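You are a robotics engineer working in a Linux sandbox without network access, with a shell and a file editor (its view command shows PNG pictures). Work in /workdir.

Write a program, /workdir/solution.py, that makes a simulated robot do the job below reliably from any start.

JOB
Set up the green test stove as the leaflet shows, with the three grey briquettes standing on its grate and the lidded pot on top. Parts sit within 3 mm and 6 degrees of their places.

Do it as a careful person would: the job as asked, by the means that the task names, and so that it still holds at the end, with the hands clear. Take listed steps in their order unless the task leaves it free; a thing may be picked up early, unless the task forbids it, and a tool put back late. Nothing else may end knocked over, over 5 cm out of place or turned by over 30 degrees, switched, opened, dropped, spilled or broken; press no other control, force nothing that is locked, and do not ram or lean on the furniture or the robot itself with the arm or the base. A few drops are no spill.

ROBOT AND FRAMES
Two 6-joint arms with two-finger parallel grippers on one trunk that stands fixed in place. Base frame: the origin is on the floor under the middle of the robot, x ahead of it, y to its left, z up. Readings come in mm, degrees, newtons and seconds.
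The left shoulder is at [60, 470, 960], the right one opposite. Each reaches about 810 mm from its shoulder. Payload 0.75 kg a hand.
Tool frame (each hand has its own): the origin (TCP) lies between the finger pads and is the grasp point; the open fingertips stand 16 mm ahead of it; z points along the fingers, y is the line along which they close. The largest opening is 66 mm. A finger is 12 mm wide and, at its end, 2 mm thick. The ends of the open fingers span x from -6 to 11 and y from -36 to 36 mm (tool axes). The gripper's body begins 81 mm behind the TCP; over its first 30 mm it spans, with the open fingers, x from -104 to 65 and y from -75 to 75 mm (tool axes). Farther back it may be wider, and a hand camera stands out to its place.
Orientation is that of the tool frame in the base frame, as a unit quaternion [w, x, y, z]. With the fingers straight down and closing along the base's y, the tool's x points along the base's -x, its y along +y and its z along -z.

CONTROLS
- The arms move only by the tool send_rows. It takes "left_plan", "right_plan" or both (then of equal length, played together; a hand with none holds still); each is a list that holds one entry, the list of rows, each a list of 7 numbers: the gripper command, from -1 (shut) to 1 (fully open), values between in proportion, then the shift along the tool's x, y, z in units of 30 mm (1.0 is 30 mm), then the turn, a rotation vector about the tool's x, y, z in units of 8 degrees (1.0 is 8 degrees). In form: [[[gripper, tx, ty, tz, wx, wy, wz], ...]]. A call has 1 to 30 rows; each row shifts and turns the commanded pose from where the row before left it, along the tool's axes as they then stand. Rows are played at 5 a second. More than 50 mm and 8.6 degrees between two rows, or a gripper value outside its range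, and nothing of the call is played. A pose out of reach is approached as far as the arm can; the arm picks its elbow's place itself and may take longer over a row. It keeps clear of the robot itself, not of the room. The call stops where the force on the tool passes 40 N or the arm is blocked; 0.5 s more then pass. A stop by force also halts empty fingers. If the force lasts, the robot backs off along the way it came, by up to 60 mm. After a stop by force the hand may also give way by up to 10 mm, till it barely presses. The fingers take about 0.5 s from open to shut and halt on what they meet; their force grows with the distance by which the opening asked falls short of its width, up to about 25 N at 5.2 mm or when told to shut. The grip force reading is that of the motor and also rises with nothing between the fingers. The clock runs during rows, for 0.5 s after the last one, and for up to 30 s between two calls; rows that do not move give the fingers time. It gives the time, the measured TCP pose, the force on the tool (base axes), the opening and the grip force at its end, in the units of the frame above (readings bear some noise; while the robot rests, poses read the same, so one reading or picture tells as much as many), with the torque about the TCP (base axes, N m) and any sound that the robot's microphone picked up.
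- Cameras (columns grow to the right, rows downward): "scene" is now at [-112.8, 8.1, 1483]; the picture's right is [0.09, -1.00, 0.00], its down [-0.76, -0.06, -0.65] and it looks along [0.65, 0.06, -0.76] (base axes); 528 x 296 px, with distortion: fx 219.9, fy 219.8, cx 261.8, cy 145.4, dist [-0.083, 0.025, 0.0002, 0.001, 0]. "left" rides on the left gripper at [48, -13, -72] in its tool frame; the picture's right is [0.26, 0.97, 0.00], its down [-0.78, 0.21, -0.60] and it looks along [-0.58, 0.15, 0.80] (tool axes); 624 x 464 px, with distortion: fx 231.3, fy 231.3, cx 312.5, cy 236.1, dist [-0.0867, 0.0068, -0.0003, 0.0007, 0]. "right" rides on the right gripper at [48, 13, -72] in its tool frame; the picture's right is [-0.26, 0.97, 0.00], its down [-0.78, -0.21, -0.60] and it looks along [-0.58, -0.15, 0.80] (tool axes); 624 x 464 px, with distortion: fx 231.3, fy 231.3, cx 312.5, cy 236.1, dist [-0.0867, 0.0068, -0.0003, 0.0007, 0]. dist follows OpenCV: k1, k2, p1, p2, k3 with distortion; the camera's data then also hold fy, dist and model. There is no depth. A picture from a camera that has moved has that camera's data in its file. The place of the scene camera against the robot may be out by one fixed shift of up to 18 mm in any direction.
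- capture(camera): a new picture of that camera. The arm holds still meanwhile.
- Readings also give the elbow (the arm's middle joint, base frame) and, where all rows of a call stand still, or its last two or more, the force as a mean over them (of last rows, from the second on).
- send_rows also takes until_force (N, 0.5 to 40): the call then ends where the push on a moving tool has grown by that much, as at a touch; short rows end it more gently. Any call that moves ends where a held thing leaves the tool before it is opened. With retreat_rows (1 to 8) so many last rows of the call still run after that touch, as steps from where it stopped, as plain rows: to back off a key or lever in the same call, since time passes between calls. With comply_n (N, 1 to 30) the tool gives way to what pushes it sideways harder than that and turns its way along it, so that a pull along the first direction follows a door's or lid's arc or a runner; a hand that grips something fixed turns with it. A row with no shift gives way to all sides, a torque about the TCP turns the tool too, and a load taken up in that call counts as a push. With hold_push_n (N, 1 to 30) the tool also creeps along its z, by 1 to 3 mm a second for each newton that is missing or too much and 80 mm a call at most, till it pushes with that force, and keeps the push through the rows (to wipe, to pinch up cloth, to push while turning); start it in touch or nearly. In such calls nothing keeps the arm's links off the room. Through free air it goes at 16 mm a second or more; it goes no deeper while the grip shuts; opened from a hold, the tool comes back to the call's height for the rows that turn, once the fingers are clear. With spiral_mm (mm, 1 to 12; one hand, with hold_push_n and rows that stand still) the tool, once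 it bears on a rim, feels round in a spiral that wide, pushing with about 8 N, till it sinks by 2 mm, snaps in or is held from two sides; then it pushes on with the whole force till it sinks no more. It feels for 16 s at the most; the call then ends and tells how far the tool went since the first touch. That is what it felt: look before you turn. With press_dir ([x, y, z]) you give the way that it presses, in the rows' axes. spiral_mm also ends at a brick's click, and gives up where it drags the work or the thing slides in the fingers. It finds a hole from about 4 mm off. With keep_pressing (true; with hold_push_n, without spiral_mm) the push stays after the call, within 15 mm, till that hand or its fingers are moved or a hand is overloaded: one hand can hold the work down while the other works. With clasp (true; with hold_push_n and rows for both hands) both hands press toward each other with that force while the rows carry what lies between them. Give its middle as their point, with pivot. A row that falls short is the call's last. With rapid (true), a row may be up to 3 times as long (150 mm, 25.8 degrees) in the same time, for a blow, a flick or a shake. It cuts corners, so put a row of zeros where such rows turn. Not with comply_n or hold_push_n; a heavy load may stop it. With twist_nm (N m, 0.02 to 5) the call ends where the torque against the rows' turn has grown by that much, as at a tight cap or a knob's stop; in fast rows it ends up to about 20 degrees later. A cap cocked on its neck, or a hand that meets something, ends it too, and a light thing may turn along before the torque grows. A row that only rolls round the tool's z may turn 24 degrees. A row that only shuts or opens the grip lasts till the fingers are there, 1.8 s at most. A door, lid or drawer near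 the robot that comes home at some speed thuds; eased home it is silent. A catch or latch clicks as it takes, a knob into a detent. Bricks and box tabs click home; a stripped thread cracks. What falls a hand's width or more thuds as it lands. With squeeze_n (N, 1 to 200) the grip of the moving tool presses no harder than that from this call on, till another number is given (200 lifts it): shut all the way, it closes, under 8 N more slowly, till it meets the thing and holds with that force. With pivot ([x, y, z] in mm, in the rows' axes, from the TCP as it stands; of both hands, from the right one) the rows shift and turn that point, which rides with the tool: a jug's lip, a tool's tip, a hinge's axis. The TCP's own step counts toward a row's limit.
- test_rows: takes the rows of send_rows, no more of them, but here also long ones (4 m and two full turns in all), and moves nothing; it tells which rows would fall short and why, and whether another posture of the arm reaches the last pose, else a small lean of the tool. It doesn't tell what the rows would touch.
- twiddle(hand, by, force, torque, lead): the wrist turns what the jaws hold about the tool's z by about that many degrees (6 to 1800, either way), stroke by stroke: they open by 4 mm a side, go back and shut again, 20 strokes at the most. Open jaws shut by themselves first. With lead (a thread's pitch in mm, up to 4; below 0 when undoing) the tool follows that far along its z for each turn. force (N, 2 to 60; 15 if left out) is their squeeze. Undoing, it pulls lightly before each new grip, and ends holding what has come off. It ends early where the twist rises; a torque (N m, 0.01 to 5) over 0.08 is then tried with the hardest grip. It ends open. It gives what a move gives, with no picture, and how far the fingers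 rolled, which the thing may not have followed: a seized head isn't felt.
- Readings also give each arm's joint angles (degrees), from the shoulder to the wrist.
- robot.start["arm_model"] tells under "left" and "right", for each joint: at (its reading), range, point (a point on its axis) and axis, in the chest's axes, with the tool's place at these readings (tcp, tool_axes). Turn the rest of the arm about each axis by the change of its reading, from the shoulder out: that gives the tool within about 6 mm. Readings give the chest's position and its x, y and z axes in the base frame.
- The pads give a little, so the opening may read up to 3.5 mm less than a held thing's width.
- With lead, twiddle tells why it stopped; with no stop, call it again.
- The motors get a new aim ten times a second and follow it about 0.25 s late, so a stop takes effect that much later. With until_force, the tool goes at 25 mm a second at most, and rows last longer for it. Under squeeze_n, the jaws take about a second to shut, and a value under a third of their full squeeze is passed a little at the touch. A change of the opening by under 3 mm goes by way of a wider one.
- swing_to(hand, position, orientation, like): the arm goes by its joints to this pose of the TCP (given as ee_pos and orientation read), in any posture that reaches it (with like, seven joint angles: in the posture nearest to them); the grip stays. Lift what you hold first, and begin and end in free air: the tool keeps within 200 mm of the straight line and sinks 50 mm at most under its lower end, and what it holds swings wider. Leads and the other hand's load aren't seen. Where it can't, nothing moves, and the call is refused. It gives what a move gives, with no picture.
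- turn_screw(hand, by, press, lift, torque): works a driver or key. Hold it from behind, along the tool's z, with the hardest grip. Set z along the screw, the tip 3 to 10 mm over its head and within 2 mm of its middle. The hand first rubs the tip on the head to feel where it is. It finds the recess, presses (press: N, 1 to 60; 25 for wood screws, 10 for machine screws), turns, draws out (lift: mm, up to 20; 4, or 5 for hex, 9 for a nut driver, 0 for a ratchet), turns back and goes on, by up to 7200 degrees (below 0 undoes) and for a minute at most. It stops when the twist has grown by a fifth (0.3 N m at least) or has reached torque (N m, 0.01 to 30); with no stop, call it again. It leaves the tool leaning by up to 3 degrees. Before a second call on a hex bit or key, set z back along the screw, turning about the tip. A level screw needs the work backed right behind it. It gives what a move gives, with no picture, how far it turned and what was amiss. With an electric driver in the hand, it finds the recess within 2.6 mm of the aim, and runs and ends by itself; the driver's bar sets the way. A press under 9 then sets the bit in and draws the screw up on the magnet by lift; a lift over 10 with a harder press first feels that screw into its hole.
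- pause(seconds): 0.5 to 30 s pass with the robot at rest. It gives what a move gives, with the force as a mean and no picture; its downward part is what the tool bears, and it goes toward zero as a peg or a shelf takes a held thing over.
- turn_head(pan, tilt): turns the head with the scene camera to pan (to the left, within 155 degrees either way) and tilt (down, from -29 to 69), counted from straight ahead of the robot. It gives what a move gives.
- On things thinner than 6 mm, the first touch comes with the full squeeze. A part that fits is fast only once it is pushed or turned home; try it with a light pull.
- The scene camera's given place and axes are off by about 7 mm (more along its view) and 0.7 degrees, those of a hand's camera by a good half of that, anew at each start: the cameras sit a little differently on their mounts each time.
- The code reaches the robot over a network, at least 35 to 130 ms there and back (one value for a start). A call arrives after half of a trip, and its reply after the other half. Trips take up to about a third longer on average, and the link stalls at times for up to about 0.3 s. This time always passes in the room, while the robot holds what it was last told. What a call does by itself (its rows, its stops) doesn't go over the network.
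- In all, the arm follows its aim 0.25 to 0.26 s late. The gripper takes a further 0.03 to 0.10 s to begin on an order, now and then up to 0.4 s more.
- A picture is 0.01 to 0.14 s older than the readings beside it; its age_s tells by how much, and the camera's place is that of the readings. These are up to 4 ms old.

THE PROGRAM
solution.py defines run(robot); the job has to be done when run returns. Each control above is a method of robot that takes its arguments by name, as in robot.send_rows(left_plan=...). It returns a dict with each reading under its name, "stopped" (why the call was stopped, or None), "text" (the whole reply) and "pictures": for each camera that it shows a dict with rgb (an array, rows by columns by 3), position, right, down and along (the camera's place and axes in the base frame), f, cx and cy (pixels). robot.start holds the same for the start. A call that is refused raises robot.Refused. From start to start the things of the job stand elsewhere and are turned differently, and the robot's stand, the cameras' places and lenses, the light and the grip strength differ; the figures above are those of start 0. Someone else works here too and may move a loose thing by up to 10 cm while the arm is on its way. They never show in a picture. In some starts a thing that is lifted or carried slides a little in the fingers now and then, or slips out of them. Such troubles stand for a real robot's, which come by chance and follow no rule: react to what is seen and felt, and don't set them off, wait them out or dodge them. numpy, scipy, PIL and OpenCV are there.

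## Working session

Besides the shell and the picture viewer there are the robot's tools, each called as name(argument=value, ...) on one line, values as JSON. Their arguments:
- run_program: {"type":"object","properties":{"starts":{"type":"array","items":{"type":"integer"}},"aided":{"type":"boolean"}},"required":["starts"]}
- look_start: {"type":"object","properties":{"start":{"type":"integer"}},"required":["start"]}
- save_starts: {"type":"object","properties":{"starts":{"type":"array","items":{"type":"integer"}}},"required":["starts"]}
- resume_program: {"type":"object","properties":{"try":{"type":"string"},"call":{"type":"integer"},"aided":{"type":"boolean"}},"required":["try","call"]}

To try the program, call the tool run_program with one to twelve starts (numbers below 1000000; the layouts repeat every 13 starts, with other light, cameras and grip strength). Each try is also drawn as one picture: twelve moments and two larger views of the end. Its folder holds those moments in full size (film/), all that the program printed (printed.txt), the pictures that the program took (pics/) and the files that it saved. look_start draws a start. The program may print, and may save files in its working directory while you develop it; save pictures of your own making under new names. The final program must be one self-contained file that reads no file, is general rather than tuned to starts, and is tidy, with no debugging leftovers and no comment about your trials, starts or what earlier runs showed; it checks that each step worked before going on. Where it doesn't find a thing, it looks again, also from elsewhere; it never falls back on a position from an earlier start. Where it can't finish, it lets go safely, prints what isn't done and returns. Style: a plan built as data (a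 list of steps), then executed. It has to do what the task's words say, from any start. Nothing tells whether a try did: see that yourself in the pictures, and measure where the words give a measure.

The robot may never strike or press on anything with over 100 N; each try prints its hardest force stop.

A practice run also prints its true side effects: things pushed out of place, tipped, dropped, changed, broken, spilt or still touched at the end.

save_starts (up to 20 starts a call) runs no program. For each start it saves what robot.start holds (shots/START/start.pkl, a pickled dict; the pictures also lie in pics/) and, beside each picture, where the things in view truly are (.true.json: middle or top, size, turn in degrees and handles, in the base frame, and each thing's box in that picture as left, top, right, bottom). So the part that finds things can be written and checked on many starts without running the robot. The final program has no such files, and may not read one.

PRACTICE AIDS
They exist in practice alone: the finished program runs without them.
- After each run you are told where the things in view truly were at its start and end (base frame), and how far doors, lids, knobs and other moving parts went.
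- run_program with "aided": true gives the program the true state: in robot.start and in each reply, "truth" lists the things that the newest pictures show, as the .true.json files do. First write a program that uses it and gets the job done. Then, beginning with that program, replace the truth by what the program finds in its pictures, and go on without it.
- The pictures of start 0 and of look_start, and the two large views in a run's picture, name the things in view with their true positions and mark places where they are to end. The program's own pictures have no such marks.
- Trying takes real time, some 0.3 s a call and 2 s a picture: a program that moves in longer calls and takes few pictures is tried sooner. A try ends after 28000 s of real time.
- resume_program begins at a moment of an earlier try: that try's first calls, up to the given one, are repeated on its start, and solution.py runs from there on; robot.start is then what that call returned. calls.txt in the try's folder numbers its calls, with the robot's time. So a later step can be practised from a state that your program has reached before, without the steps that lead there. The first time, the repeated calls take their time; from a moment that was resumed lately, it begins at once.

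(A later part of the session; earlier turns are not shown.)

```bash
cd /workdir && cat dev/p5_arm.py dev/p6_world.py
```

```text
# ---------------------------------------------------------------- driving an arm

WEIGHTS = np.array([0.00166, 0.00127, 0.0009])      # at elbow, wrist and TCP: degrees of shoulder sag per mm of lever
SOFTNESS = np.array([0, 1, 0.66, 3.0, 2.0, 0])      # of each joint, against the shoulder
FRICTION = np.array([0.13, 0.38, 0.25, 0.1, 0.1, 0.16])    # degrees by which each joint trails its command
SLIP = 0.12                                                 # degrees of motion over which that builds up


class Trouble(Exception):
    """A move did not go as meant; the step is taken up again from what can be seen."""


def eased(n):
    t = np.arange(1, n + 1) / n
    return t * t * (3 - 2 * t)


class Arm:
    """One arm: where it truly is for given readings, and what to command so that it gets to given readings."""

    DOUBT = (0.7, 0.7, 0.7, 3.5, 3, 3.5, 6, 6, 3, 2, 2, 2, 0.25, 0.25, 0.25)

    def __init__(self, robot, side):
        self.robot, self.side = robot, side
        self.error = np.zeros(15)               # joint zeros, shift of the base, twist of the camera on its mount
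        self.nominal = inv(self.reading(robot.start)) @ View(robot.start["pictures"][side]).T
        self.checks = 3                         # pictures in which the fingers are yet to be fitted
        self.aim = None                         # the commanded pose, where it is known
        self.lean, self.trim = np.zeros(6), np.zeros(6)
        self.grip, self.travel = 1.0, 0.0
        self.load, self.hold = None, None       # the thing held, and its pose as the camera has it
        self.width = 0.0                        # the opening at which it was gripped
        self.trail = []                         # joint angles on the way into a tight place
        self.note(robot.start)

    def reading(self, reply):
        w, x, y, z = reply[self.side + "_orientation"]
        return pose(reply[self.side + "_ee_pos"], Rotation.from_quat([x, y, z, w]).as_matrix())

    def note(self, reply):
        self.q = joints(self.side, self.reading(reply))
        self.opening = reply[self.side + "_opening"]

    def correct(self, step):
        self.error = self.error + step

    def tool(self, error=None):
        """The true pose of the TCP."""
        error = self.error if error is None else error
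        return shifted(links(self.side, self.q + error[:6])[-1], error[6:9])

    def frames(self, q):
        """The true poses of the links for joint readings or a stack of them."""
        return [shifted(T, self.error[6:9]) for T in links(self.side, q + self.error[:6])]

    def camera(self, error=None):
        error = self.error if error is None else error
        return self.tool(error) @ nudged(self.nominal, error[9:])

    def grasp(self):
        """The pose of the load in the tool's frame."""
        return nudged(self.nominal, self.error[9:]) @ self.hold

    def slope(self, of):
        """How the pose of the tool or the camera changes with each of the arm's errors."""
        here = of()
        return np.array([gap(here, of(self.error + 0.01 * e)) / 0.01 for e in np.eye(15)]).T

    def solve(self, T):
        """The joint readings at which the TCP truly has this pose (or stack of poses)."""
        return joints(self.side, shifted(T, -self.error[6:9])) - self.error[:6]

    def command(self, q):
        """The pose to ask for so that the joints come to q in spite of gravity and friction."""
        frames = np.array(links(self.side, q))
        origins, sag = frames[:, :3, 3], np.zeros(6)
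        for j, column in ((1, 1), (2, 1), (3, 2), (4, 1)):
            moment = np.cross((origins[[2, 4, 5]] - origins[j]), (0, 0, -1)) @ frames[j, :3, column]
            sag[j] = SOFTNESS[j] * (WEIGHTS * moment)[(j > 1) + (j > 2):].sum()
        band = FRICTION + 0.57 * np.abs(sag) * (0, 1, 0, 0, 0, 0)
        return links(self.side, q - sag + band * self.lean + self.trim)[-1]

    def sync(self):
        self.lean = np.zeros(6)
        self.aim = self.command(self.q)
        x, y, z, w = Rotation.from_matrix(self.aim[:3, :3]).as_quat().tolist()
        try:
            self.note(self.robot.swing_to(hand=self.side, position=self.aim[:3, 3].tolist(), orientation=[w, x, y, z]))
        except self.robot.Refused:
            self.aim = links(self.side, self.q)[-1]

    def play(self, poses, **options):
        """Sends rows that lead the commanded pose through these poses."""
        rows = []
        for T in poses:
            whole = gap(self.aim, T)
            parts = max(1, math.ceil(norm(whole[:3]) / 45), math.ceil(norm(whole[3:]) / 8))
            for _ in range(parts):
                R = self.aim[:3, :3].T
                rows.append([self.grip, *(R @ whole[:3] / parts / 30).tolist(), *(R @ whole[3:] / parts / 8).tolist()])
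                self.aim = nudged(self.aim, whole / parts)
        for first in range(0, len(rows), 30):
            reply = self.robot.send_rows(**{self.side + "_plan": [rows[first:first + 30]]}, **options)
            self.note(reply)
            if reply["stopped"]:
                self.aim = None
                raise Trouble(f"the {self.side} arm was stopped: {reply['stopped']}")

    def follow(self, path, free=True):
        """Leads the joints along a path. After a move in free air, what was missed trims later commands."""
        if not np.isfinite(path).all():
            raise Trouble(f"the way leads out of the {self.side} arm's reach")
        if self.aim is None:
            self.sync()
        path, poses = np.r_[[self.q], path], []
        for i in range(int(len(path) == 2), len(path)):
            ahead = path[min(i + 2, len(path) - 1)] - path[max(i - 1, 0)]
            self.lean = np.clip(ahead / SLIP + self.lean * (len(path) > 2), -1, 1)
            poses.append(self.command(path[i]))
        self.lean[1] = 0                        # else the shoulder creeps on
        self.play(poses + [poses[-1], self.command(path[-1])])
        self.travel += np.abs(np.diff(path, axis=0)).max(1).sum()
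        if free:
            self.trim = np.clip(self.trim + 0.2 * np.clip(path[-1] - self.q, -0.6, 0.6), -1.5, 1.5)

    def line(self, T, step=20.0, start=None):
        """Joint angles along the straight way to a pose, with a soft start and end."""
        start = self.tool() if start is None else start
        whole = gap(start, T)
        n = max(2, math.ceil(1.5 * max(norm(whole[:3]), 4 * norm(whole[3:])) / step))
        return self.solve(nudged(start, eased(n)[:, None] * whole))

    def arc(self, q, start=None):
        """Joint angles that change evenly up to q, with a soft start and end."""
        start = self.q if start is None else start
        n = max(2, math.ceil(1.5 * np.abs((q - start) / (4, 4, 5, 7, 7, 8)).max()))
        return start + eased(n)[:, None] * (q - start)

    def settle(self, T, within, point=(0, 0, 0), tries=4):
        """Goes to a pose and corrects till a point of the tool lies sideways within so many mm of its aim."""
        for _ in range(tries):
            far = norm(gap(self.tool(), T)) > 4
            if not far and norm((apply(self.tool(), point) - apply(T, point)) * (1, 1, 0.5)) < within:
                break
            self.follow(self.line(T, 12) if far else self.solve(T)[None])

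    def back_out(self, keep=0):
        """Retraces the way into a tight place, up to its stop of this number."""
        stops, self.trail = [self.q, *self.trail[keep:][::-1]], self.trail[:keep]
        if len(stops) > 1:
            self.follow(np.concatenate([self.arc(b, a) for a, b in zip(stops, stops[1:])]), False)

    def relax(self):
        """The command that leaves the joints at rest where they are."""
        if self.aim is None:
            self.sync()
        self.lean = np.zeros(6)
        return self.command(self.q)

    def jaws(self, opening, **options):
        rest = self.relax()
        self.play([rest])
        self.grip = float(np.clip(opening / 33 - 1, -1, 1))
        self.play([rest] * 3, **options)


# ---------------------------------------------------------------- what is where

# For each kind: how many there are, its colour family, the radius and height of that patch of colour,
# the turn after which it looks the same (0: any) and the least score at which a sighting is believed.
Look = namedtuple("Look", "count family radius height period least")
LOOKS = {"stove": Look(1, "green", 75, 50, 360, 0.25), "leaflet": Look(1, "pale", 170, 130, 360, 0.26),
         "ring": Look(1, "clay", 65, 55, 120, 0.22), "pan": Look(1, "pale", 42, 22, 360, 0.33),
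         "lid": Look(1, "pale", 55, 10, 0, 0.38), "pot": Look(1, "pale", 50, 55, 180, 0.33),
         "grate": Look(1, "dark", 50, 8, 0, 0.4), "briquette": Look(3, "dark", 24, 35, 0, 0.42),
         "rest": Look(3, "dark", 16, 22, 180, 0.42)}
ON_TABLE = (15, 15, 0.3, 0.1, 0.1, 10)          # doubts: mm and degrees
IN_HAND = (1.5, 1.5, 1.5, 2, 2, 2)
SLID = (5, 5, 7, 9, 9, 5)
CAMERA_NOISE = (0.2, 0.2, 0.2, 0.08, 0.08, 0.08)
SURE = 28.0                                     # the lead in evidence that settles a yaw
CELL = 5.0
FIELD = np.stack(np.meshgrid(np.arange(130, 900, CELL), np.arange(-560, 860, CELL), indexing="ij"), -1)


class Head:
    """The scene camera, with the error of its given pose."""

    DOUBT = (12, 12, 12, 0.7, 0.7, 0.7)
    side, load = "scene", None

    def __init__(self):
        self.given, self.error = np.eye(4), np.zeros(6)

    def correct(self, step):
        self.error = self.error + step

    def camera(self):
        return nudged(self.given, self.error)

    def slope(self, of):
        return np.eye(6)


class World:
    """The things' poses and the errors of arms and cameras, with their joint covariance."""

    def __init__(self, robot):
        self.robot, self.things = robot, []
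        self.P, self.rows = np.zeros((0, 0)), {}
        self.head = Head()
        self.arms = [Arm(robot, side) for side in ("left", "right")]
        for eye in (self.head, *self.arms):
            self.reset(eye, eye.DOUBT)

    def reset(self, owner, doubt):
        if owner not in self.rows:
            self.rows[owner] = len(self.P) + np.arange(len(doubt))
            self.P = np.pad(self.P, (0, len(doubt)))
        rows = self.rows[owner]
        self.P[rows], self.P[:, rows] = 0, 0
        self.loosen(owner, doubt)

    def loosen(self, owner, doubt):
        rows = self.rows[owner][:len(doubt)]
        self.P[rows, rows] += np.square(doubt)

    def jolt(self, bodies, mm, degrees):
        """Allows for a common slide and turn of some bodies about the first of them."""
        A = np.zeros((len(self.P), 3))
        for body in bodies:
            x, y = np.radians(body.T[:2, 3] - bodies[0].T[:2, 3])
            A[self.rows[body][[0, 1, 5]]] = [(1, 0, -y), (0, 1, x), (0, 0, 1)]
        self.P += A * np.square([mm, mm, degrees]) @ A.T

    def assembly(self):
        return [b for b in self.things if b.kind == "stove"] + [b for b in self.things if b.step]

    def doubt(self, owner):
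        return np.sqrt(np.diag(self.P)[self.rows[owner]])

    def prior(self, eye, bodies):
        """How the twists of some bodies and of a camera follow from the errors, and their covariance."""
        A, noise = np.zeros((6 * len(bodies) + 6, len(self.P))), []
        for i, body in enumerate(bodies):
            if body.kind == "fingers":
                A[6 * i:6 * i + 6, self.rows[eye]] = eye.slope(eye.tool)
            elif not body.held:
                A[6 * i:6 * i + 6, self.rows[body]] = np.eye(6)
            blur = body.mesh.rough * (0.4 + 0.004 * norm(body.T[:3, 3] - eye.camera()[:3, 3]))
            noise += IN_HAND if body.held else (blur,) * 3 + (0.3, 0.3, 1.2 * blur)
        A[-6:, self.rows[eye]] = eye.slope(eye.camera)
        return A, A @ self.P @ A.T + np.diag(np.square(noise + list(CAMERA_NOISE)))

    def fuse(self, eye, view, bodies, least=0.45, learn=True):
        """Fits bodies in a picture and corrects all errors by those that match. Gives these bodies."""
        homes, start = {b: b.T for b in [*self.things, *bodies]}, view.T
        while bodies:
            A, S = self.prior(eye, bodies)
            after = view.fit(bodies, self.things, S)
            moved = np.concatenate([gap(homes[b], b.T) * (not b.held) for b in bodies] + [gap(eye.camera(), view.T)])
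            good = [b for b in bodies if b.match > least and b.seen > 12]
            if eye.load in good:
                eye.hold = inv(view.T) @ eye.load.T
            for body, T in homes.items():
                body.T = T
            if good == bodies:
                gain = np.linalg.solve(S, A @ self.P).T
                step = gain @ moved
                for owner, rows in self.rows.items():
                    owner.correct(step[rows])
                if learn:
                    self.P -= gain @ (S - after) @ gain.T
                    self.P = (self.P + self.P.T) / 2
                break
            bodies, view.T = good, start
        view.T = eye.camera()
        self.carry()
        return bodies

    def carry(self):
        for arm in self.arms:
            if arm.load:
                arm.load.T = arm.camera() @ arm.hold

    def picture(self, eye):
        """A new picture, with the camera where it is believed to be and the hand masked out."""
        view = View(self.robot.capture(camera=eye.side)["pictures"][eye.side])
        if eye is self.head:
            eye.given = view.T
        else:
            eye.q = joints(eye.side, view.T @ inv(eye.nominal))
            self.loosen(eye, 0.012 * math.sqrt(eye.travel) * np.array([0.4, 0.5, 0.5, 1, 1, 1]))
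            eye.travel = 0.0
            view.T = eye.camera()
            self.carry()
            if eye.checks and eye.opening > 60:
                eye.checks -= 1
                self.fuse(eye, view, [Body("fingers", eye.tool(), finger_mesh(eye.opening, FINGER[:3]))], 0.3)
            view.free[view.silhouette(hand_mesh(eye.opening), eye.tool(), 4)] = 0
        view.T = eye.camera()
        return view

    def look(self, eye):
        """Takes a picture and learns from it. Gives the picture and the things that were where they should be."""
        view = self.picture(eye)
        for body in self.things:
            body.match, body.seen = 0.0, 0
        near = [b for b in self.things if eye is self.head or norm(b.T[:3, 3] - view.T[:3, 3]) < 520]
        edges = [e for e in view.edges(near, self.things) if len(e.points) > 15 and (not e.body.held or e.body is eye.load)]
        shown = [e.body for e in edges]
        fixed = [e for e in edges if not e.body.held]
        if fixed and min(view.leeway(e, self.prior(eye, [e.body])[1]) for e in fixed) > 4:
            bodies = [e.body for e in fixed]
            view.T = inv(view.search(bodies, self.things, view.T, self.prior(eye, [])[1])) @ view.T
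            self.fuse(eye, view, bodies, learn=False)
        unsure = [b for b in shown if b.votes is not None]
        if unsure:
            for body in set(unsure) & set(self.fuse(eye, view, shown, 0.35, learn=False)):
                self.vote(view, body)
        good = self.fuse(eye, view, shown)
        if eye.load in shown and eye.load not in good:
            hold, slid = eye.hold, view.search([eye.load], self.things, eye.tool(), np.diag(np.square(SLID)))
            eye.hold = inv(view.T) @ slid @ eye.load.T
            self.carry()
            good += self.fuse(eye, view, [eye.load], 0.55, learn=False)
            eye.hold = eye.hold if eye.load in good else hold
            self.carry()
        for body in good:
            body.lost = False
        return view, good

    def vote(self, view, body):
        """Turns a nearly round thing to the yaw that all pictures so far speak for."""
        period = LOOKS[body.kind].period
        yaws = np.arange(0, period, 2.5)
        body.votes = 0.7 * body.votes + view.evidence(body, self.things, yaws)
        best = yaws[body.votes.argmax()]
        body.T = nudged(body.T, (0, 0, 0, 0, 0, wrap(best - yaw_of(body.T), period)))
        self.loosen(body, (0, 0, 0, 0, 0, 3))
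        if body.votes.max() > body.votes[np.abs(wrap(yaws - best, period)) > 10].max() + SURE:
            body.votes = None

    def sightings(self, view, kind, others, stances=(np.eye(4),)):
        """Poses at which a kind of thing seems to be on the table, best first."""
        look, colours = LOOKS[kind], view.colours()
        unexplained = colours[look.family].copy()
        for body in others:
            unexplained &= ~view.silhouette(body.mesh, body.T, 1)
        rays = view.rays(np.dstack([FIELD, np.full(FIELD.shape[:2], TABLE_Z + look.height)]))
        shown = view.shows(rays)
        patch, table = (view.sample(m.astype(np.float32), rays) * shown for m in (unexplained, colours["table"]))
        narrow, wide = 0.65 * look.radius / CELL, 1.4 * look.radius / CELL + 2
        blob = cv2.GaussianBlur(patch, (0, 0), narrow) - cv2.GaussianBlur(patch, (0, 0), wide)
        blob *= np.minimum(cv2.GaussianBlur(table, (0, 0), wide) / (0.45 - look.radius / 500), 1) ** 2
        found = []
        for _ in range(4 * look.count + 1):
            if blob.max() < 0.02:
                break
            x, y = FIELD[np.unravel_index(blob.argmax(), blob.shape)]
            blob *= np.linalg.norm(FIELD - (x, y), axis=2) > 1.3 * look.radius
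            for stance in stances:
                body = Body(kind, flat(x, y, TABLE_Z) @ stance)
                period = look.period if stance[2, 2] > 0.99 else 360
                body.T = view.scan(body, others, 12 + 0.5 * look.radius, np.arange(0, period or 1, min(15, 700 / look.radius)))[1]
                camera = view.T
                view.fit([body], others, np.diag(np.square([4, 4, 0.3, 0.1, 0.1, 6, 0.3, 0.3, 2, 0.1, 0.1, 0.1])))
                view.T = camera
                edge = view.edges([body], others)[0]
                whole = len(view.edges([body], anywhere=True)[0].points)
                if len(edge.points) > max(12, 0.4 * whole):
                    found.append((body.match * view.scores(edge, body.T[None], 1)[0], body.T))
        return [T for score, T in sorted(found, key=lambda entry: -entry[0]) if score > look.least]

    def of_kind(self, kind):
        return [b for b in self.things if b.kind == kind and not b.lost]

    def missing(self):
        return [kind for kind, look in LOOKS.items() if len(self.of_kind(kind)) < look.count]

    def census(self, view, kinds=tuple(LOOKS)):
        """Adds the things that are missing, as far as a picture shows them. Each replaces one that was lost."""
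        for kind in [k for k in self.missing() if k in kinds]:
            for T in self.sightings(view, kind, [b for b in self.things if not b.lost]):
                if kind in self.missing() and all(b.lost or norm(b.T[:3, 3] - T[:3, 3]) > 22 for b in self.things):
                    lost = [b for b in self.things if b.kind == kind and b.lost]
                    if lost:
                        self.things.remove(min(lost, key=lambda b: norm(b.T[:3, 3] - T[:3, 3])))
                    body = Body(kind, T)
                    self.things.append(body)
                    self.reset(body, ON_TABLE)
                    if kind in ("stove", "ring", "pot"):
                        body.votes = 0.0
                        self.vote(view, body)

    def bare(self, view):
        """For each cell of the field: how far the table reaches round it with nothing on it but known parts."""
        table = view.colours()["table"]
        for body in self.things:
            if body.kind != "leaflet":
                table |= view.silhouette(body.mesh, body.T, 2)
        rays = view.rays(np.dstack([FIELD, np.full(FIELD.shape[:2], TABLE_Z)]))
        table = (view.sample(table.astype(np.float32), rays) > 0.4) & view.shows(rays)
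        table = cv2.morphologyEx(np.pad(table, 6).astype(np.uint8), cv2.MORPH_CLOSE, np.ones((4, 4), np.uint8))
        table &= np.roll(table, 6, 0)           # the table's front face has the colour of its top
        return CELL * cv2.distanceTransform(table, cv2.DIST_L2, 5)[6:-6, 6:-6]
```

```bash
cd /workdir && cat dev/p7_clear.py
```

```text
# ---------------------------------------------------------------- keeping clear

def tube(r0, r1, z0, z1):
    """The distance of points from an upright tube, or a cylinder if r0 is 0."""
    r0 = r0 or -r1
    return lambda p: outside(np.abs(np.stack([np.hypot(p[:, 0], p[:, 1]) - (r0 + r1) / 2, p[:, 2] - (z0 + z1) / 2], 1))
                             - ((r1 - r0) / 2, (z1 - z0) / 2))


def box(low, high, T=np.eye(4)):
    """The distance of points from a box."""
    return lambda p: outside(np.abs(apply(inv(T), p) - np.add(low, high) / 2) - np.subtract(high, low) / 2)


def outside(excess):
    return np.linalg.norm(np.maximum(excess, 0), axis=1) + np.minimum(excess.max(1), 0)


SOLIDS = {
    "stove": [tube(53.4, 75, 0, RIM_Z + 1), tube(0, 75, 0, LEDGE_Z)],
    "ring": [tube(55.6, 65.3, 0, RING_H)],
    "pot": [tube(55, 57, 0, POT_H), tube(0, 57, 0, 3), box((56, -15, 41), (76.5, 15, 48.5)), box((-76.5, -15, 41), (-56, 15, 48.5))],
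    "pan": [box((-34, -38, 0), (34, 69.5, 28.3)), box((-6.3, -70, 8), (6.3, -38, 26))],
    "grate": [tube(0, 52, 0, GRATE_T), tube(0, 6.2, 0, 47.3)],
    "briquette": [tube(0, 17.7, 0, 66)],
    "rest": [box((-19, -8, 20), (19, 8, REST_H)), box((-14.5, -8, 0), (14.5, 8, 20))],
    "lid": [tube(0, 59, 0, 10), tube(0, 35, 0, 15), tube(0, 12, 0, 37)],
    "leaflet": [box((-6, -218, 0), (12, 218, 313), pose((-96.5, 0, 0), rot("y", 30.2))), box((-100, -214, 0), (100, 214, 4)),
                box((RIDGE_X, -218, 0), (100, 218, 235))],
}


def skin(quads, spacing, margin):
    """Balls (x, y, z, radius) spread over some quads."""
    points = []
    for a, b, c, d in quads:
        u, v = (np.linspace(0, 1, 2 + int(max(norm(e), norm(f)) / spacing * 2)) for e, f in ((b - a, c - d), (d - a, c - b)))
        points.append(np.linspace(a + np.outer(u, b - a), d + np.outer(u, c - d), len(v)).reshape(-1, 3))
    points = np.concatenate(points)
    points = points[np.unique(np.round(points / spacing), axis=0, return_index=True)[1]]
    return np.c_[points, np.full(len(points), margin)]


BALLS = {kind: skin(mesh.quads, 14, 4) for kind, mesh in MESH.items() if kind != "leaflet"}
FINGER_BALLS = np.array([(x, y, z, 1.5 + (16 - z) / 30) for upper, lower in zip(FINGER, FINGER[1:])
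                         for z, a, b, inner, outer in np.linspace(upper, lower, 1 + int((upper[0] - lower[0]) / 7), endpoint=False)
                         for x in np.linspace(a, b, 4) for y in (inner, outer)])
BODY_BALLS = np.r_[skin(Mesh(block(-28, 28, -75, 75, -115, -81, IRON), block(28, 65, -32, 32, -100, -70, IRON),
                             block(-110, -28, -40, 40, -165, -95, IRON)).quads, 17, 10),
                   [(0, 0, z, 48) for z in (-130, -155, -180, -205)]]
FOREARM_BALLS = np.array([(0, 0, z, 55) for z in range(-270, 1, 27)])


def placed(balls, T):
    """Balls carried to a pose or to each pose of a stack, as one list."""
    centres = apply(T, balls[:, :3]).reshape(-1, 3)
    return np.c_[centres, np.resize(balls[:, 3], len(centres))]


def arm_balls(arm, q, opening):
    frames, finger = arm.frames(q), FINGER_BALLS + (0, opening / 2, 0, 0)
    return np.r_[placed(np.r_[finger, finger * (1, -1, 1, 1), BODY_BALLS], frames[5]), placed(FOREARM_BALLS, frames[3])]


def room(balls, kind, T):
    """The least gap, up to 40 mm, between some balls and a thing."""
    size = 340 if kind == "leaflet" else 105
    near = balls[((balls[:, :3] - T[:3, 3]) ** 2).sum(1) < (balls[:, 3] + size + 40) ** 2]
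    local = apply(inv(T), near[:, :3])
    return min((solid(local) - near[:, 3]).min(initial=40) for solid in SOLIDS[kind])


def headroom(balls):
    return (balls[:, 2] - balls[:, 3]).min() - TABLE_Z


def raised(arm, q, height):
    """Joint angles that hold the hand higher, drawn in as far as reach demands."""
    T = shifted(arm.frames(q)[5], (0, 0, height))
    inward = unit((SHOULDER[arm.side] - T[:3, 3]) * (1, 1, 0))
    options = arm.solve(nudged(T, np.outer(np.arange(0, 260, 10), np.r_[inward, 0, 0, 0])))
    fits = np.flatnonzero(np.isfinite(strain(options)) & (np.abs(options - q).max(1) < 70))
    return options[fits[0]] if len(fits) else q


def route(arm, goal, things, ready):
    """A path of joint angles to a goal that keeps the arm and its load clear of the things and the table."""
    def least_gap(q):
        balls = arm_balls(arm, q, arm.opening)
        if arm.load:
            balls = np.r_[balls, placed(BALLS[arm.load.kind], arm.frames(q)[5] @ arm.grasp())]
        return min([headroom(balls) - 15] + [room(balls, b.kind, b.T) for b in things if not b.held])

    wanted = min(18, least_gap(arm.q) - 1.5, least_gap(goal) - 1.5)
    lifts = sorted(((a, b) for a in (0, 50, 110, 190) for b in (0, 50, 110, 190)), key=sum)
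    for between in ([], [ready]):
        for first, last in lifts:
            stops = [arm.q, *[raised(arm, arm.q, first)][:first], *between, *[raised(arm, goal, last)][:last], goal]
            path = np.concatenate([arm.arc(b, a) for a, b in zip(stops, stops[1:])])
            if least_gap(np.r_[path, (path[1:] + path[:-1]) / 2]) >= wanted:
                return path
    raise Trouble(f"there is no clear way for the {arm.side} arm")


# ---------------------------------------------------------------- choosing arm and grip

Grip = namedtuple("Grip", "T width opening cost")       # the tool's pose in the thing's frame, and the jaws shut and open
Move = namedtuple("Move", "cost thing arm grip turn site blockers sweep")
PAD_X, LET_GO = 2.5, 11.0                               # the pads' middle in the tool's frame; the jaws open by this much
BLOCKED, RELAYED = 12.0, 5.0                            # costs of first setting a part aside, and of putting it down on the way


def grips(point, heading, pitches, width, opening, easy_pitch, cost=0.0):
    return [Grip(pose(point, pointing(heading, pitch)) @ pose((-PAD_X, 0, 0)), width, opening, cost + (pitch / easy_pitch) ** 2)
            for pitch in pitches]


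def wall_grips(radius, z, angles, *details):
    return [grip for a in angles for side in (90, -90) for grip in grips(rot("z", a) @ (radius, 0, z), a + side, *details)]


GRIPS = {
    "pan": grips((0, -60, 23), 90, range(-10, 56, 5), 12.6, 30, 45),
    "grate": grips((0, 0, 38), 0, range(-20, 51, 10), 12.4, 34, 35),
    "briquette": grips((0, 0, 54), 0, range(-20, 71, 10), 35.4, 54, 35),
    "ring": wall_grips(RING_MID, 66, range(112, 190, 13), range(-30, 51, 10), 9.7, 25, 15),
    "rest": grips((0, 0, 42), 0, range(-30, 61, 10), 15.8, 34, 35) + grips((0, 0, 42), 90, range(-30, 61, 10), 38, 56, 35, 2),
    "pot": wall_grips(56, 52, range(40, 141, 10), range(-30, 71, 10), 2, 22, 22) + grips((71, 0, 51), 180, range(25, 66, 10), 30, 48, 35, 3),
    "lid": grips((0, 0, 35), 0, range(-20, 61, 10), 22, 44, 35),
}


def symmetries(kind):
    return turns("z", np.arange(0, 360, LOOKS[kind].period or 15))


def upward(*heights):
    return [flat(0, 0, z) for z in heights]


class Site:
    """A place for a thing, on the table or on another thing. The stops on the way in are poses relative to that place:
    those of the approach lie in free air, those of the insertion may touch, and the last of them lies beyond the place."""

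    def __init__(self, place, base=None, step=None):
        self.place, self.base, self.step = place, base, step
        vertical = [inv(place) @ T @ place for T in upward(85, 45, 16, 1, -3.5)]
        self.approach, self.insertion = (step.approach, step.insertion) if step else (vertical[:3], vertical[3:])

    def at(self, stop=np.eye(4)):
        return (self.base.T if self.base else np.eye(4)) @ self.place @ stop


class Visit:
    """For one arm at one site of a thing: the cost of each grip at each equivalent turn, refined on demand."""

    def __init__(self, arm, thing, site, things, placing, options=None):
        self.arm, self.kind, self.site, self.placing = arm, thing.kind, site, placing
        self.lenience = 2.0 if options else 0.0     # with the thing in hand, the margins may be used
        self.others, self.grips = [b for b in things if b is not thing], options or GRIPS[thing.kind]
        self.stops, self.checked = site.at(np.array(site.approach + site.insertion[:-1])), {}
        self.q = arm.solve(self.stops @ symmetries(self.kind)[:, None] @ np.array([g.T for g in self.grips])[:, None, None])
        self.cost = strain(self.q).max(-1) + np.where(np.abs(np.diff(self.q, axis=2)).max((2, 3)) < 45, 0, np.inf)

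    def refine(self, g, k):
        """Adds the cost of nearness to other things. Loose parts in the way are noted; anything else forbids it."""
        hand = arm_balls(self.arm, self.q[g, k], self.grips[g].width + LET_GO if self.placing else self.grips[g].opening)
        both = np.r_[hand, placed(BALLS[self.kind], self.stops)] if self.placing else hand
        blockers = []
        if headroom(hand) + self.lenience < 0 or not self.placing and room(hand, self.kind, self.site.at()) < 0:
            self.cost[g, k] = np.inf
        for body in self.others:
            loose = body.kind in GRIPS and not body.step
            space = room(both if loose or not self.site.base else hand, body.kind, body.T) + self.lenience
            blockers += [body] * bool(loose and space < 0)
            self.cost[g, k] += 1.5 * math.exp(-space / 8) if space >= 0 else BLOCKED if loose else np.inf
        self.checked[g, k] = blockers, both

    def best_turn(self, g, limit):
        """The cheapest turn for a grip, refined as far as it may cost less than the limit."""
        while True:
            k = int(self.cost[g].argmin())
            if (g, k) in self.checked or self.cost[g, k] >= limit:
                return k
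            self.refine(g, k)


def best_move(thing, starts, goals, limit):
    """The cheapest move, given visits of the same arms to its start and its goal; None if it costs more than limit."""
    best = None
    for start, goal in zip(starts, goals):
        least = start.cost.min(1) + goal.cost.min(1) + [grip.cost for grip in start.grips]
        for g in np.argsort(least):
            if least[g] >= limit:
                break
            spent = start.grips[g].cost
            j = goal.best_turn(g, limit - spent - start.cost[g].min())
            spent += goal.cost[g, j]
            i = start.best_turn(g, limit - spent)
            if spent + start.cost[g, i] < limit:
                limit, first, last = spent + start.cost[g, i], start.checked[g, i], goal.checked[g, j]
                best = Move(limit, thing, start.arm, start.grips[g], symmetries(thing.kind)[i], goal.site,
                            first[0] + last[0], np.r_[first[1], last[1]])
    return best


def held_turn(arm, site, things):
    """The best equivalent turn at which an arm can put its load at a site as it holds it, or None."""
    visit = Visit(arm, arm.load, site, things, True, [Grip(inv(arm.grasp()), arm.opening, None, 0)])
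    k = visit.best_turn(0, np.inf)
    return symmetries(arm.load.kind)[k] if np.isfinite(visit.cost[0, k]) and not visit.checked[0, k][0] else None


class Planner:
    """Chooses the next move: straight to the goal, by way of a bare spot, or of a part that is in the way."""

    def __init__(self, arms, things, bare):
        self.arms, self.things, self.bare = arms, things, bare

    def visits(self, thing, site, placing):
        return [Visit(arm, thing, site, self.things, placing) for arm in self.arms]

    def spots(self, thing, near, keep_out=np.zeros((0, 4)), most=14):
        """Sites on the bare table, nearest to a point first."""
        radius = np.linalg.norm(BALLS[thing.kind][:, :2], axis=1).max()
        cells = FIELD[self.bare > (0.6 if thing.kind == "pan" else 1) * radius + 6]
        period, count = LOOKS[thing.kind].period, 0
        while len(cells) and count < most:
            x, y = cells[np.linalg.norm(cells - near, axis=1).argmin()]
            poses = [flat(x, y, TABLE_Z, yaw) for yaw in np.arange(0, period or 1, 30)]
            poses = [T for T in poses if all(room(placed(BALLS[thing.kind], T), b.kind, b.T) > 8 for b in self.things if b is not thing)
                     and room(keep_out, thing.kind, T) > 10]
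            cells = cells[np.linalg.norm(cells - (x, y), axis=1) > (30 if poses else 12)]
            count += bool(poses)
            yield from map(Site, poses)

    def relay(self, thing, goals, limit):
        """The first of two moves that bring a thing to its goal, with the cost of both."""
        starts, best = self.visits(thing, Site(thing.T), False), None
        for spot in self.spots(thing, (goals[0].site.at()[0, 3] - 130, 0)):
            second = best_move(thing, self.visits(thing, spot, False), goals, limit - RELAYED)
            first = second and best_move(thing, starts, self.visits(thing, spot, True), limit - RELAYED - second.cost)
            if first:
                limit = first.cost + second.cost + RELAYED
                best = first._replace(cost=limit, blockers=first.blockers + second.blockers, sweep=np.r_[first.sweep, second.sweep])
        return best

    def set_down(self, arm):
        """A spot on the table for what an arm holds."""
        for spot in self.spots(arm.load, arm.load.T[:2, 3], most=40):
            if held_turn(arm, spot, self.things) is not None:
                return spot
        raise Trouble(f"there is no place to put the {arm.load.kind} down")

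    def aside(self, thing, keep_out):
        """A move that takes a thing out of the way."""
        starts, best = self.visits(thing, Site(thing.T), False), None
        for spot in self.spots(thing, thing.T[:2, 3], keep_out):
            best = best_move(thing, starts, self.visits(thing, spot, True), best.cost - 0.3 if best else 3 * BLOCKED) or best
        return best

    def next_move(self, candidates, site):
        best, goals = None, {thing: self.visits(thing, site, True) for thing in candidates}
        for thing in sorted(candidates, key=lambda b: b.T[1, 3]):
            limit = best.cost - RELAYED if best else 4 * BLOCKED
            best = best_move(thing, self.visits(thing, Site(thing.T), False), goals[thing], limit) or best
        for thing in candidates:
            if not best or best.cost > RELAYED + 3:
                best = self.relay(thing, goals[thing], best.cost if best else 4 * BLOCKED) or best
        for _ in range(3):
            if best and best.blockers:
                best = self.aside(best.blockers[0], best.sweep)
        if not best or best.blockers:
            raise Trouble(f"no way was found to move the {candidates[0].kind}")
        return best
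```

```bash
cd /workdir && cat dev/p8_job.py dev/tail.py dev/build.py
```

```text
# ---------------------------------------------------------------- the plan

def swung(x, y, z, axis, degrees, pivot):
    """A shift, with a turn about a point of the part."""
    return pose(np.add(pivot, (x, y, z)), rot(axis, degrees)) @ pose(np.negative(pivot))


# The pan and the rests have about a millimetre of play. They go in askew with one edge leading, are brought to bear
# on that side, and are then straightened.
PAN_WAY = [swung(x, y, z, "z", yaw, (0, 69.5, 0)) for x, y, z, yaw in (
    (-3.5, -132, 80, 8), (-3.5, -132, 35, 8), (-3.5, -129, 3.3, 8), (-3.5, -118, 3.3, 8), (-3.5, -111.5, 3.3, 8), (3.5, -111, 3.3, 8),
    (3, -104, 3.3, 7), (1.5, -97, 3, 4.5), (0, -80, 2.5, 1), (0, -45, 2, 0), (0, -4, 1, 0), (0, 4.5, -1, 0))]
REST_WAY = [swung(0, y, z, "x", -roll, (0, 0, CROTCH_Z)) for y, z, roll in (
    (0, 60, 0), (-2.5, 28, 10), (-2.5, 15, 10), (-2.5, 8.5, 10), (4, 7, 10), (1.5, 1.5, 3), (0, -3.5, 0))]

# place is the part's pose on its base; preview is a point of the base that the load will hide from the hand's camera.
Step = namedtuple("Step", "words kind base place approach insertion preview", defaults=[None])
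PLAN = [
    Step("slide the ash pan into the door", "pan", "stove", flat(0, -24, SILL_Z), PAN_WAY[:3], PAN_WAY[3:], (0, -75, 20)),
    Step("lay the grate in its recess", "grate", "stove", flat(0, 0, LEDGE_Z), upward(60, 26), upward(14, 6, 1, -3.5)),
    *[Step(f"stand the {which} briquette on the grate", "briquette", "stove",
           flat(0, 0, 0, angle) @ flat(28, 0, LEDGE_Z + GRATE_T), upward(85, 50, 14), upward(1, -3.5))
      for which, angle in (("first", 30), ("second", 270), ("third", 150))],
    Step("set the fire ring on the keys", "ring", "stove", flat(0, 0, SEAT_Z), upward(80, 45, 15), upward(7, 1, -4)),
    *[Step(f"set the {which} pot rest in its notch", "rest", "ring",
           flat(0, 0, 0, angle) @ flat(RING_MID, 0, NOTCH_Z - CROTCH_Z), REST_WAY[:2], REST_WAY[2:])
      for which, angle in zip(("first", "second", "third"), THIRDS)],
    Step("set the pot on the rests", "pot", "stove", flat(0, 0, SEAT_Z + NOTCH_Z - CROTCH_Z + REST_H), upward(45, 12), upward(1, -3.5)),
    Step("put the lid on the pot", "lid", "pot", flat(0, 0, POT_H - LIP_Z), upward(45, 15), upward(1, -3.5)),
]


# ---------------------------------------------------------------- carrying it out

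PARK = {"left": pose((300, 560, 1130), pointing(20, 10)), "right": pose((300, -560, 1130), pointing(-20, 10))}
READY = {"left": pose((350, 250, 1110), pointing(-35, 15)), "right": pose((350, -250, 1110), pointing(35, 15))}
HEAD_AIMS = [(0, 50), (18, 42), (-18, 42), (0, 62)]
FAR_MM, FAR_DEGREES = 2.2, 4.0                  # a part farther than this from its place is set anew
SHORT_MM = 3.5                                  # a part that stays this far behind its aim has met something
RETRY_SHIFTS = [(0, 0), (0, 0), (1.2, 0.7), (-1.2, 0.7), (0, -1.4)]
ATTEMPTS = 9


def misfit(body, T):
    """How far a thing is from a pose, its symmetry aside: mm sideways, mm up, degrees."""
    local, period = inv(T) @ body.T, LOOKS[body.kind].period
    return norm(local[:2, 3]), local[2, 3], max(tilt_of(local), abs(wrap(yaw_of(local), period)) if period else 0)


class Job:
    def __init__(self, robot):
        self.robot, self.world = robot, World(robot)
        self.bare = 0.0                         # the map of the table's top

    # Getting about and looking

    def travel(self, arm, T):
        for other in self.world.arms:
            if other is not arm:
                self.park(other)
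        goal = arm.solve(T)
        if not np.isfinite(goal).all():
            raise Trouble(f"a pose is out of the {arm.side} arm's reach")
        arm.follow(route(arm, goal, self.world.things, arm.solve(READY[arm.side])))
        arm.trail = [arm.q]

    def park(self, arm):
        goal = joints(arm.side, PARK[arm.side])
        if np.abs(goal - arm.q).max() > 5:
            arm.follow(route(arm, goal, self.world.things, arm.solve(READY[arm.side])))

    def clear_view(self):
        """From the start pose, with nothing known yet: up, then out to the sides."""
        for arm in self.world.arms:
            high = raised(arm, arm.q, max(1.0, 1130 - arm.tool()[2, 3]))
            arm.follow(np.r_[arm.arc(high), arm.arc(joints(arm.side, PARK[arm.side]), high)])

    def overview(self, pan=0, tilt=50):
        for arm in self.world.arms:
            self.park(arm)
        self.robot.turn_head(pan=pan, tilt=tilt)
        view = self.world.look(self.world.head)[0]
        self.world.census(view)
        self.bare = np.maximum(self.bare, self.world.bare(view))

    def inspect(self, target, distance, pitches=(0, 15, 30), headings=range(-180, 180, 15), arms=None):
        """Looks at a point with a hand's camera, from the easiest of some directions. Gives the things seen."""
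        aim = pose((0.31 * distance - 48, 0, 72 - 0.95 * distance))
        options = [(arm, pose(target, pointing(h, p)) @ aim) for arm in arms or self.world.arms for h in headings for p in pitches]
        for cost, i in sorted((strain(arm.solve(T)), i) for i, (arm, T) in enumerate(options)):
            arm, T = options[i]
            if np.isfinite(cost) and all(room(arm_balls(arm, arm.solve(T), 66), b.kind, b.T) > 25 for b in self.world.things):
                self.travel(arm, T)
                view, good = self.world.look(arm)
                self.world.census(view, ("stove", *GRIPS))
                return good
        return []

    def seek(self, enough):
        """Looks with the head, then with the hands, from one place after another till enough is known."""
        self.overview()
        spots = [(x, y, TABLE_Z) for x in (350, 550) for y in (-250, 220, 0)]
        for look in [lambda aim=aim: self.overview(*aim) for aim in HEAD_AIMS[1:]] + [lambda p=p: self.inspect(p, 380) for p in spots]:
            if enough():
                return
            look()
        if not enough():
            raise Trouble("not found: " + ", ".join(self.world.missing()))

    def survey(self):
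        """Finds the things, ties each hand's camera to them."""
        self.clear_view()
        self.seek(lambda: self.world.of_kind("stove") and self.world.of_kind("leaflet"))
        stove = self.world.of_kind("stove")[0]
        for arm in self.world.arms:
            self.inspect(stove.T[:3, 3] + (-40, math.copysign(130, SHOULDER[arm.side][1]), 0), 400, (15, 30), arms=[arm])

    def orient(self, body):
        """Looks at a nearly round thing from near by, from one side after another, till its yaw is sure."""
        for side in (None, 0, -45, 45, -90, 90):
            if body.votes is not None:
                self.inspect(apply(body.T, (0, 0, 50)), 210, (20, 35), range(-60, 61, 15) if side is None else [side])

    def confirm(self, arm, *bodies):
        """Looks with an arm's camera, and gives up the move unless these things are about where they should be."""
        view, good = self.world.look(arm)
        for body in bodies:
            if body not in good and body.seen > 40:
                body.lost = True
                self.world.census(view, [body.kind])
                raise Trouble(f"the {body.kind} is not where it was")

    # Handling

    def pick(self, move):
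        arm, thing, grip, site = move.arm, move.thing, move.grip, move.site
        planned = thing.T @ move.turn @ grip.T

        def aim(height):
            T = thing.T @ move.turn @ grip.T
            if norm(gap(planned, T)[:3]) > 12 or norm(gap(planned, T)[3:]) > 10:
                raise Trouble(f"the {thing.kind} lies otherwise than planned for")
            return shifted(T, (0, 0, height))

        if site.step and site.step.preview:
            self.inspect(apply(site.base.T, site.step.preview), 190, (20, 30), [yaw_of(site.base.T) + 90], [arm])
        self.travel(arm, aim(85))
        arm.jaws(grip.opening)
        self.confirm(arm, thing)
        arm.follow(arm.line(aim(38)))
        self.confirm(arm, thing)
        arm.settle(aim(38), 2.0)
        arm.follow(arm.line(aim(0), 10), False)
        if arm.tool()[2, 3] > aim(0)[2, 3] + 5:
            raise Trouble(f"the fingers met something on their way round the {thing.kind}")
        arm.settle(aim(0), 0.9, tries=3)
        arm.jaws(0)
        if not -4.5 < arm.opening - grip.width < 3:
            self.world.loosen(thing, (5, 5, 0, 0, 0, 5))
            raise Trouble(f"the jaws shut to {arm.opening:.0f} mm on the {thing.kind}")
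        arm.load, arm.hold, arm.width, thing.held, thing.step = thing, inv(arm.camera()) @ thing.T, arm.opening, True, None
        top = shifted(arm.tool(), (0, 0, 85))
        arm.follow(arm.line(shifted(top, (0, 0, -60)), 8))
        self.confirm(arm, thing)
        arm.follow(arm.line(top))
        arm.trail = []

    def put(self, arm, site):
        thing, turn = arm.load, held_turn(arm, site, self.world.things)
        if turn is None:
            raise Trouble(f"the {thing.kind} cannot be put there as it is held")
        watched = [thing, site.base] if site.base else [thing]

        def aim(stop, shift=(0, 0)):
            return site.at(flat(*shift, 0) @ stop) @ turn @ inv(arm.grasp())

        self.travel(arm, aim(site.approach[0]))
        self.confirm(arm, *watched)
        for stop in site.approach[1:-1]:
            arm.follow(arm.line(aim(stop), 14))
            self.confirm(arm, *watched)
            arm.trail.append(arm.q)
        entry = len(arm.trail)
        for shift in RETRY_SHIFTS:
            arm.settle(aim(site.approach[-1]), 2.0)
            self.confirm(arm, *watched)
            arm.settle(aim(site.approach[-1], shift), 0.7, arm.grasp()[:3, 3])
            if self.insert(arm, site, [aim(stop, shift) for stop in site.insertion]):
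                break
            arm.back_out(entry)
        else:
            raise Trouble(f"the {thing.kind} does not go in")
        self.release(arm)
        thing.step = site.step
        arm.follow(arm.line(shifted(arm.tool(), (0, 0, 60))))
        self.confirm(arm, thing)
        if site.step and not self.sits(thing):
            thing.step = None
            raise Trouble(f"the {thing.kind} does not sit right")

    def insert(self, arm, site, poses):
        """Leads the load through some poses of the tool, stopping where it lags. Tells whether it got home."""
        way = unit(site.at()[:3, 3] - site.at(site.approach[-1])[:3, 3])
        if site.base:
            self.world.jolt(self.world.assembly(), 0.3, 0.3)
        for T in poses:
            arm.trail.append(arm.q)
            arm.follow(arm.line(T, 6), False)
            at = (arm.tool() @ arm.grasp())[:3, 3]
            if min(((T @ arm.grasp())[:3, 3] - at) @ way, (site.at()[:3, 3] - at) @ way) > SHORT_MM:
                self.world.jolt(self.world.assembly(), 1.5, 1.5)
                return False
        self.confirm(arm, arm.load)
        return (site.at()[:3, 3] - arm.load.T[:3, 3]) @ way < SHORT_MM

    def release(self, arm):
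        self.world.carry()
        self.world.reset(arm.load, (1.5, 1.5, 1.5, 1.5, 1.5, 2))
        arm.load.held, arm.load, arm.trail = False, None, []
        arm.jaws(arm.opening + LET_GO)

    def site(self, step):
        return Site(step.place, self.world.of_kind(step.base)[0], step)

    def sits(self, body):
        sideways, up, degrees = misfit(body, self.site(body.step).at())
        return sideways < FAR_MM and abs(up) < SHORT_MM and degrees < FAR_DEGREES

    def recover(self):
        """After trouble: notes what was dropped, opens empty jaws and backs the hands out."""
        for arm in self.world.arms:
            if arm.load and (arm.opening < arm.width - 3 or arm.load.lost):
                self.world.carry()
                arm.load.held, arm.load.lost, arm.load = False, True, None
            if not arm.load and arm.grip == -1:
                arm.jaws(arm.opening + 2 * LET_GO)
            arm.back_out()

    def advance(self, step):
        """One move toward getting a step done."""
        world = self.world
        planner = Planner(world.arms, world.things, self.bare)

        def candidates():
            return [b for b in world.of_kind(step.kind) if not b.step]

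        for arm in world.arms:
            if arm.load:
                fit = arm.load.kind == step.kind and world.of_kind(step.base) and held_turn(arm, self.site(step), world.things) is not None
                return self.put(arm, self.site(step) if fit else planner.set_down(arm))
        if not (candidates() and world.of_kind(step.base)):
            self.seek(lambda: candidates() and world.of_kind(step.base))
        for body in candidates() + world.of_kind(step.base):
            self.orient(body)
        move = planner.next_move(candidates(), self.site(step))
        self.pick(move)
        self.put(move.arm, move.site)

    def carry_out(self, step):
        for _ in range(ATTEMPTS):
            try:
                self.recover()
                if any(b.step is step for b in self.world.things):
                    return
                self.advance(step)
            except Trouble as trouble:
                print(f"{step.words}: {trouble}")
        raise Trouble("could not " + step.words)


def run(robot):
    job = Job(robot)
    job.survey()
    for step in PLAN:
        job.carry_out(step)


# ================= development only =================
import pickle, time, traceback, json, os
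np.set_printoptions(precision=1, suppress=True, linewidth=200)
CONF = __CONF__
DIAG, SNAPS, TAP = [], [], {}
KIND = {'silver ash pan':'pan','black grate':'grate','grey test briquette':'briquette','clay fire ring':'ring','black pot rest':'rest','silver test pot':'pot','silver pot lid':'lid','green stove body':'stove'}
def D(*a): DIAG.append('%4d %4.0f ' % (TAP['r'].n, TAP['r'].t) + ' '.join(str(x) for x in a))
class Tap:
    def __init__(s, r): s.r, s.start, s.Refused, s.n, s.t, s.last, s.truth = r, r.start, r.Refused, 0, 0, r.start, []
    def __getattr__(s, name):
        f = getattr(s.r, name)
        def g(**k):
            s.n += 1; out = f(**k); s.t = out.get('t', s.t)
            if 'left_opening' in out: s.last = out
            if name == 'capture': s.truth = out.get('truth', [])
            if out.get('stopped'): D('STOPPED', out['stopped'])
            if 'sound' in out and out['sound']: D('SOUND', out['sound'])
            return out
        return g
class Pick(pickle.Pickler):
    def persistent_id(s, o):
        if isinstance(o, Tap): return ('robot', 0)
        if isinstance(o, Mesh): return ('mesh', [k for k, m in MESH.items() if m is o][0])
        if isinstance(o, Step): return ('step', [i for i, p in enumerate(PLAN) if p is o][0])
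        if isinstance(o, type) and o.__name__ in ('Job', 'World', 'Arm', 'Head', 'Body', 'Grip', 'Site'): return ('cls', o.__name__)
class Unpick(pickle.Unpickler):
    def persistent_load(s, p): return TAP['r'] if p[0] == 'robot' else MESH[p[1]] if p[0] == 'mesh' else PLAN[p[1]] if p[0] == 'step' else globals()[p[1]]
def freeze(o):
    import io; b = io.BytesIO(); Pick(b).dump(o); return b.getvalue()
def thaw(b):
    import io; return Unpick(io.BytesIO(b)).load()
def wrapm(cls, name, before=None, after=None):
    if not hasattr(cls, name): return
    f = getattr(cls, name)
    def g(self, *a, **k):
        c = before(self, *a, **k) if before else None
        r = f(self, *a, **k)
        if after: after(self, r, c, *a, **k)
        return r
    setattr(cls, name, g)
def truth_of(b):
    c = [t for t in TAP['r'].truth if KIND.get(t['name']) == b.kind]
    return min(c, key=lambda t: norm(np.array(t['centre']) - b.T[:3, 3])) if c else None
def after_look(w, r, c, eye):
    SNAPS.append((TAP['r'].n, eye.side, c, freeze(w), TAP['r'].truth))
    o = ' '.join('%s%.0f' % (b.kind[:2].upper() if b.held else b.kind[:2], 100 * b.match) + ('' if b in r[1] else '!') for b in w.things if b.seen > 15)
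    if eye.load:
        g = gap(TAP['g0'], eye.grasp()); t = truth_of(eye.load)
        o += ' | slid %s tilt %.1f' % (g, tilt_of(eye.load.T)) + (' true %s' % t['tilt'] if t else '')
        if 'site' in TAP: o += ' off %s' % (inv(TAP['site'].at()) @ eye.load.T)[:3, 3]
    D('  look', eye.side, o)
def after_jaws(a, r, c, opening, **k):
    D('  jaws %.0f -> %.1f' % (opening, a.opening))
    if TAP.get('move'): TAP['g0'] = inv(a.tool()) @ TAP['move'].thing.T if opening == 0 else TAP.get('g0')
def after_follow(a, r, c, path, free=True, **k):
    if a.load and 'site' in TAP and not free:
        at = lambda T: (inv(TAP['site'].at()) @ T @ a.grasp())[:3, 3]
        if CONF.get('moves'): D('    aim', at(a.frames(path[-1])[5]), 'at', at(a.tool()))
    elif CONF.get('moves') and norm(gap(a.frames(path[-1])[5], a.tool())[:3]) > 3: D('  moved', len(path), 'miss', gap(a.frames(path[-1])[5], a.tool()))
def before_pick(j, m):
    TAP['move'] = m; TAP.pop('site', None)
    D('PICK', m.thing.kind, m.thing.T[:3, 3], m.arm.side, 'pitch %.0f w %.0f cost %.1f' % (tilt_of(m.grip.T @ np.diag([1, 1, -1, 1])), m.grip.width, m.cost), 'to', 'goal' if m.site.step else m.site.at()[:3, 3])
def before_put(j, arm, site): TAP['site'] = site; return arm.load
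def after_put(j, r, b, arm, site):
    t, o = truth_of(b), ''
    if t and site.base and truth_of(site.base):
        u = truth_of(site.base); T = lambda t: flat(*t['centre'][:2], t['foot_top_z'][0], t['yaw'])
        B = T(u) @ flat(0, 0, 0, yaw_of(site.base.T) - u['yaw'] - wrap(yaw_of(site.base.T) - u['yaw'], LOOKS[site.base.kind].period))
        o = 'true %s tilt %s' % (np.array(misfit(Body(b.kind, T(t)), B @ site.place)), t['tilt'])
    D('PUT', b.kind, np.array(misfit(b, site.at())), o)
def before_step(j, *a):
    if not any(x.load for x in j.world.arms): TAP['saves'][TAP['r'].n] = freeze(j)
    D('STEP', a[0].words)
    if CONF.get('until') and a[0].kind == CONF['until']: raise KeyboardInterrupt
_init = Trouble.__init__
Trouble.__init__ = lambda s, *a: (_init(s, *a), D('TROUBLE', *a))[0]
wrapm(World, 'look', lambda w, eye: freeze(w), after_look); wrapm(Arm, 'jaws', None, after_jaws); wrapm(Arm, 'follow', None, after_follow)
wrapm(World, 'census', lambda w, *a: list(w.things), lambda w, r, c, *a: [b for b in w.things if b not in c] and D('  found', ' '.join('%s(%.0f,%.0f,%.0f%s)' % (b.kind[:2], *b.T[:2, 3], yaw_of(b.T), ',lying' if tilt_of(b.T) > 20 else '') for b in w.things if b not in c), 'missing', w.missing()))
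wrapm(World, 'vote', None, lambda w, r, c, v, b: b.votes is None and D('  sure', b.kind, '%.0f' % yaw_of(b.T)))
wrapm(Job, 'insert', None, lambda j, r, c, arm, site, poses: D('  insert', r, (inv(site.at()) @ arm.tool() @ arm.grasp())[:3, 3])); wrapm(Job, 'pick', before_pick); wrapm(Job, 'put', before_put, after_put); wrapm(Job, 'carry_out', before_step)
_run = run
def run(robot):
    TAP['r'] = r = Tap(robot); TAP['saves'] = {}; t0 = time.time()
    try:
        if CONF.get('resume'):
            folder, call = CONF['resume']; r.n = call
            job = thaw(pickle.load(open('/workdir/runs/%s/log.pkl' % folder, 'rb'))[1][call])
            for a in job.world.arms: a.__dict__.setdefault('trail', [])
            Job.__new__ = lambda cls, *a: job if a else object.__new__(cls)
            Job.__init__ = Job.survey = lambda s, *a: None
        _run(r)
    except KeyboardInterrupt:
        pass
    except Exception:
        DIAG.append(traceback.format_exc()[-500:]); print('CRASH', traceback.format_exc()[-80:])
    D('END %.0f s real, %.0f s cpu' % (time.time() - t0, time.process_time()))
    open('diag.txt', 'w').write('\n'.join(DIAG) + '\n'); pickle.dump((SNAPS, TAP['saves']), open('log.pkl', 'wb'))
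import sys,glob
src=''.join(open(f).read() for f in sorted(glob.glob('/workdir/dev/p[0-9]_*.py')))
if len(sys.argv)>1: src+=open('/workdir/dev/tail.py').read().replace('__CONF__','dict(%s)'%sys.argv[1])
open('/workdir/solution.py','w').write(src); compile(src,'s','exec'); print(src.count('\n'),'lines')
```

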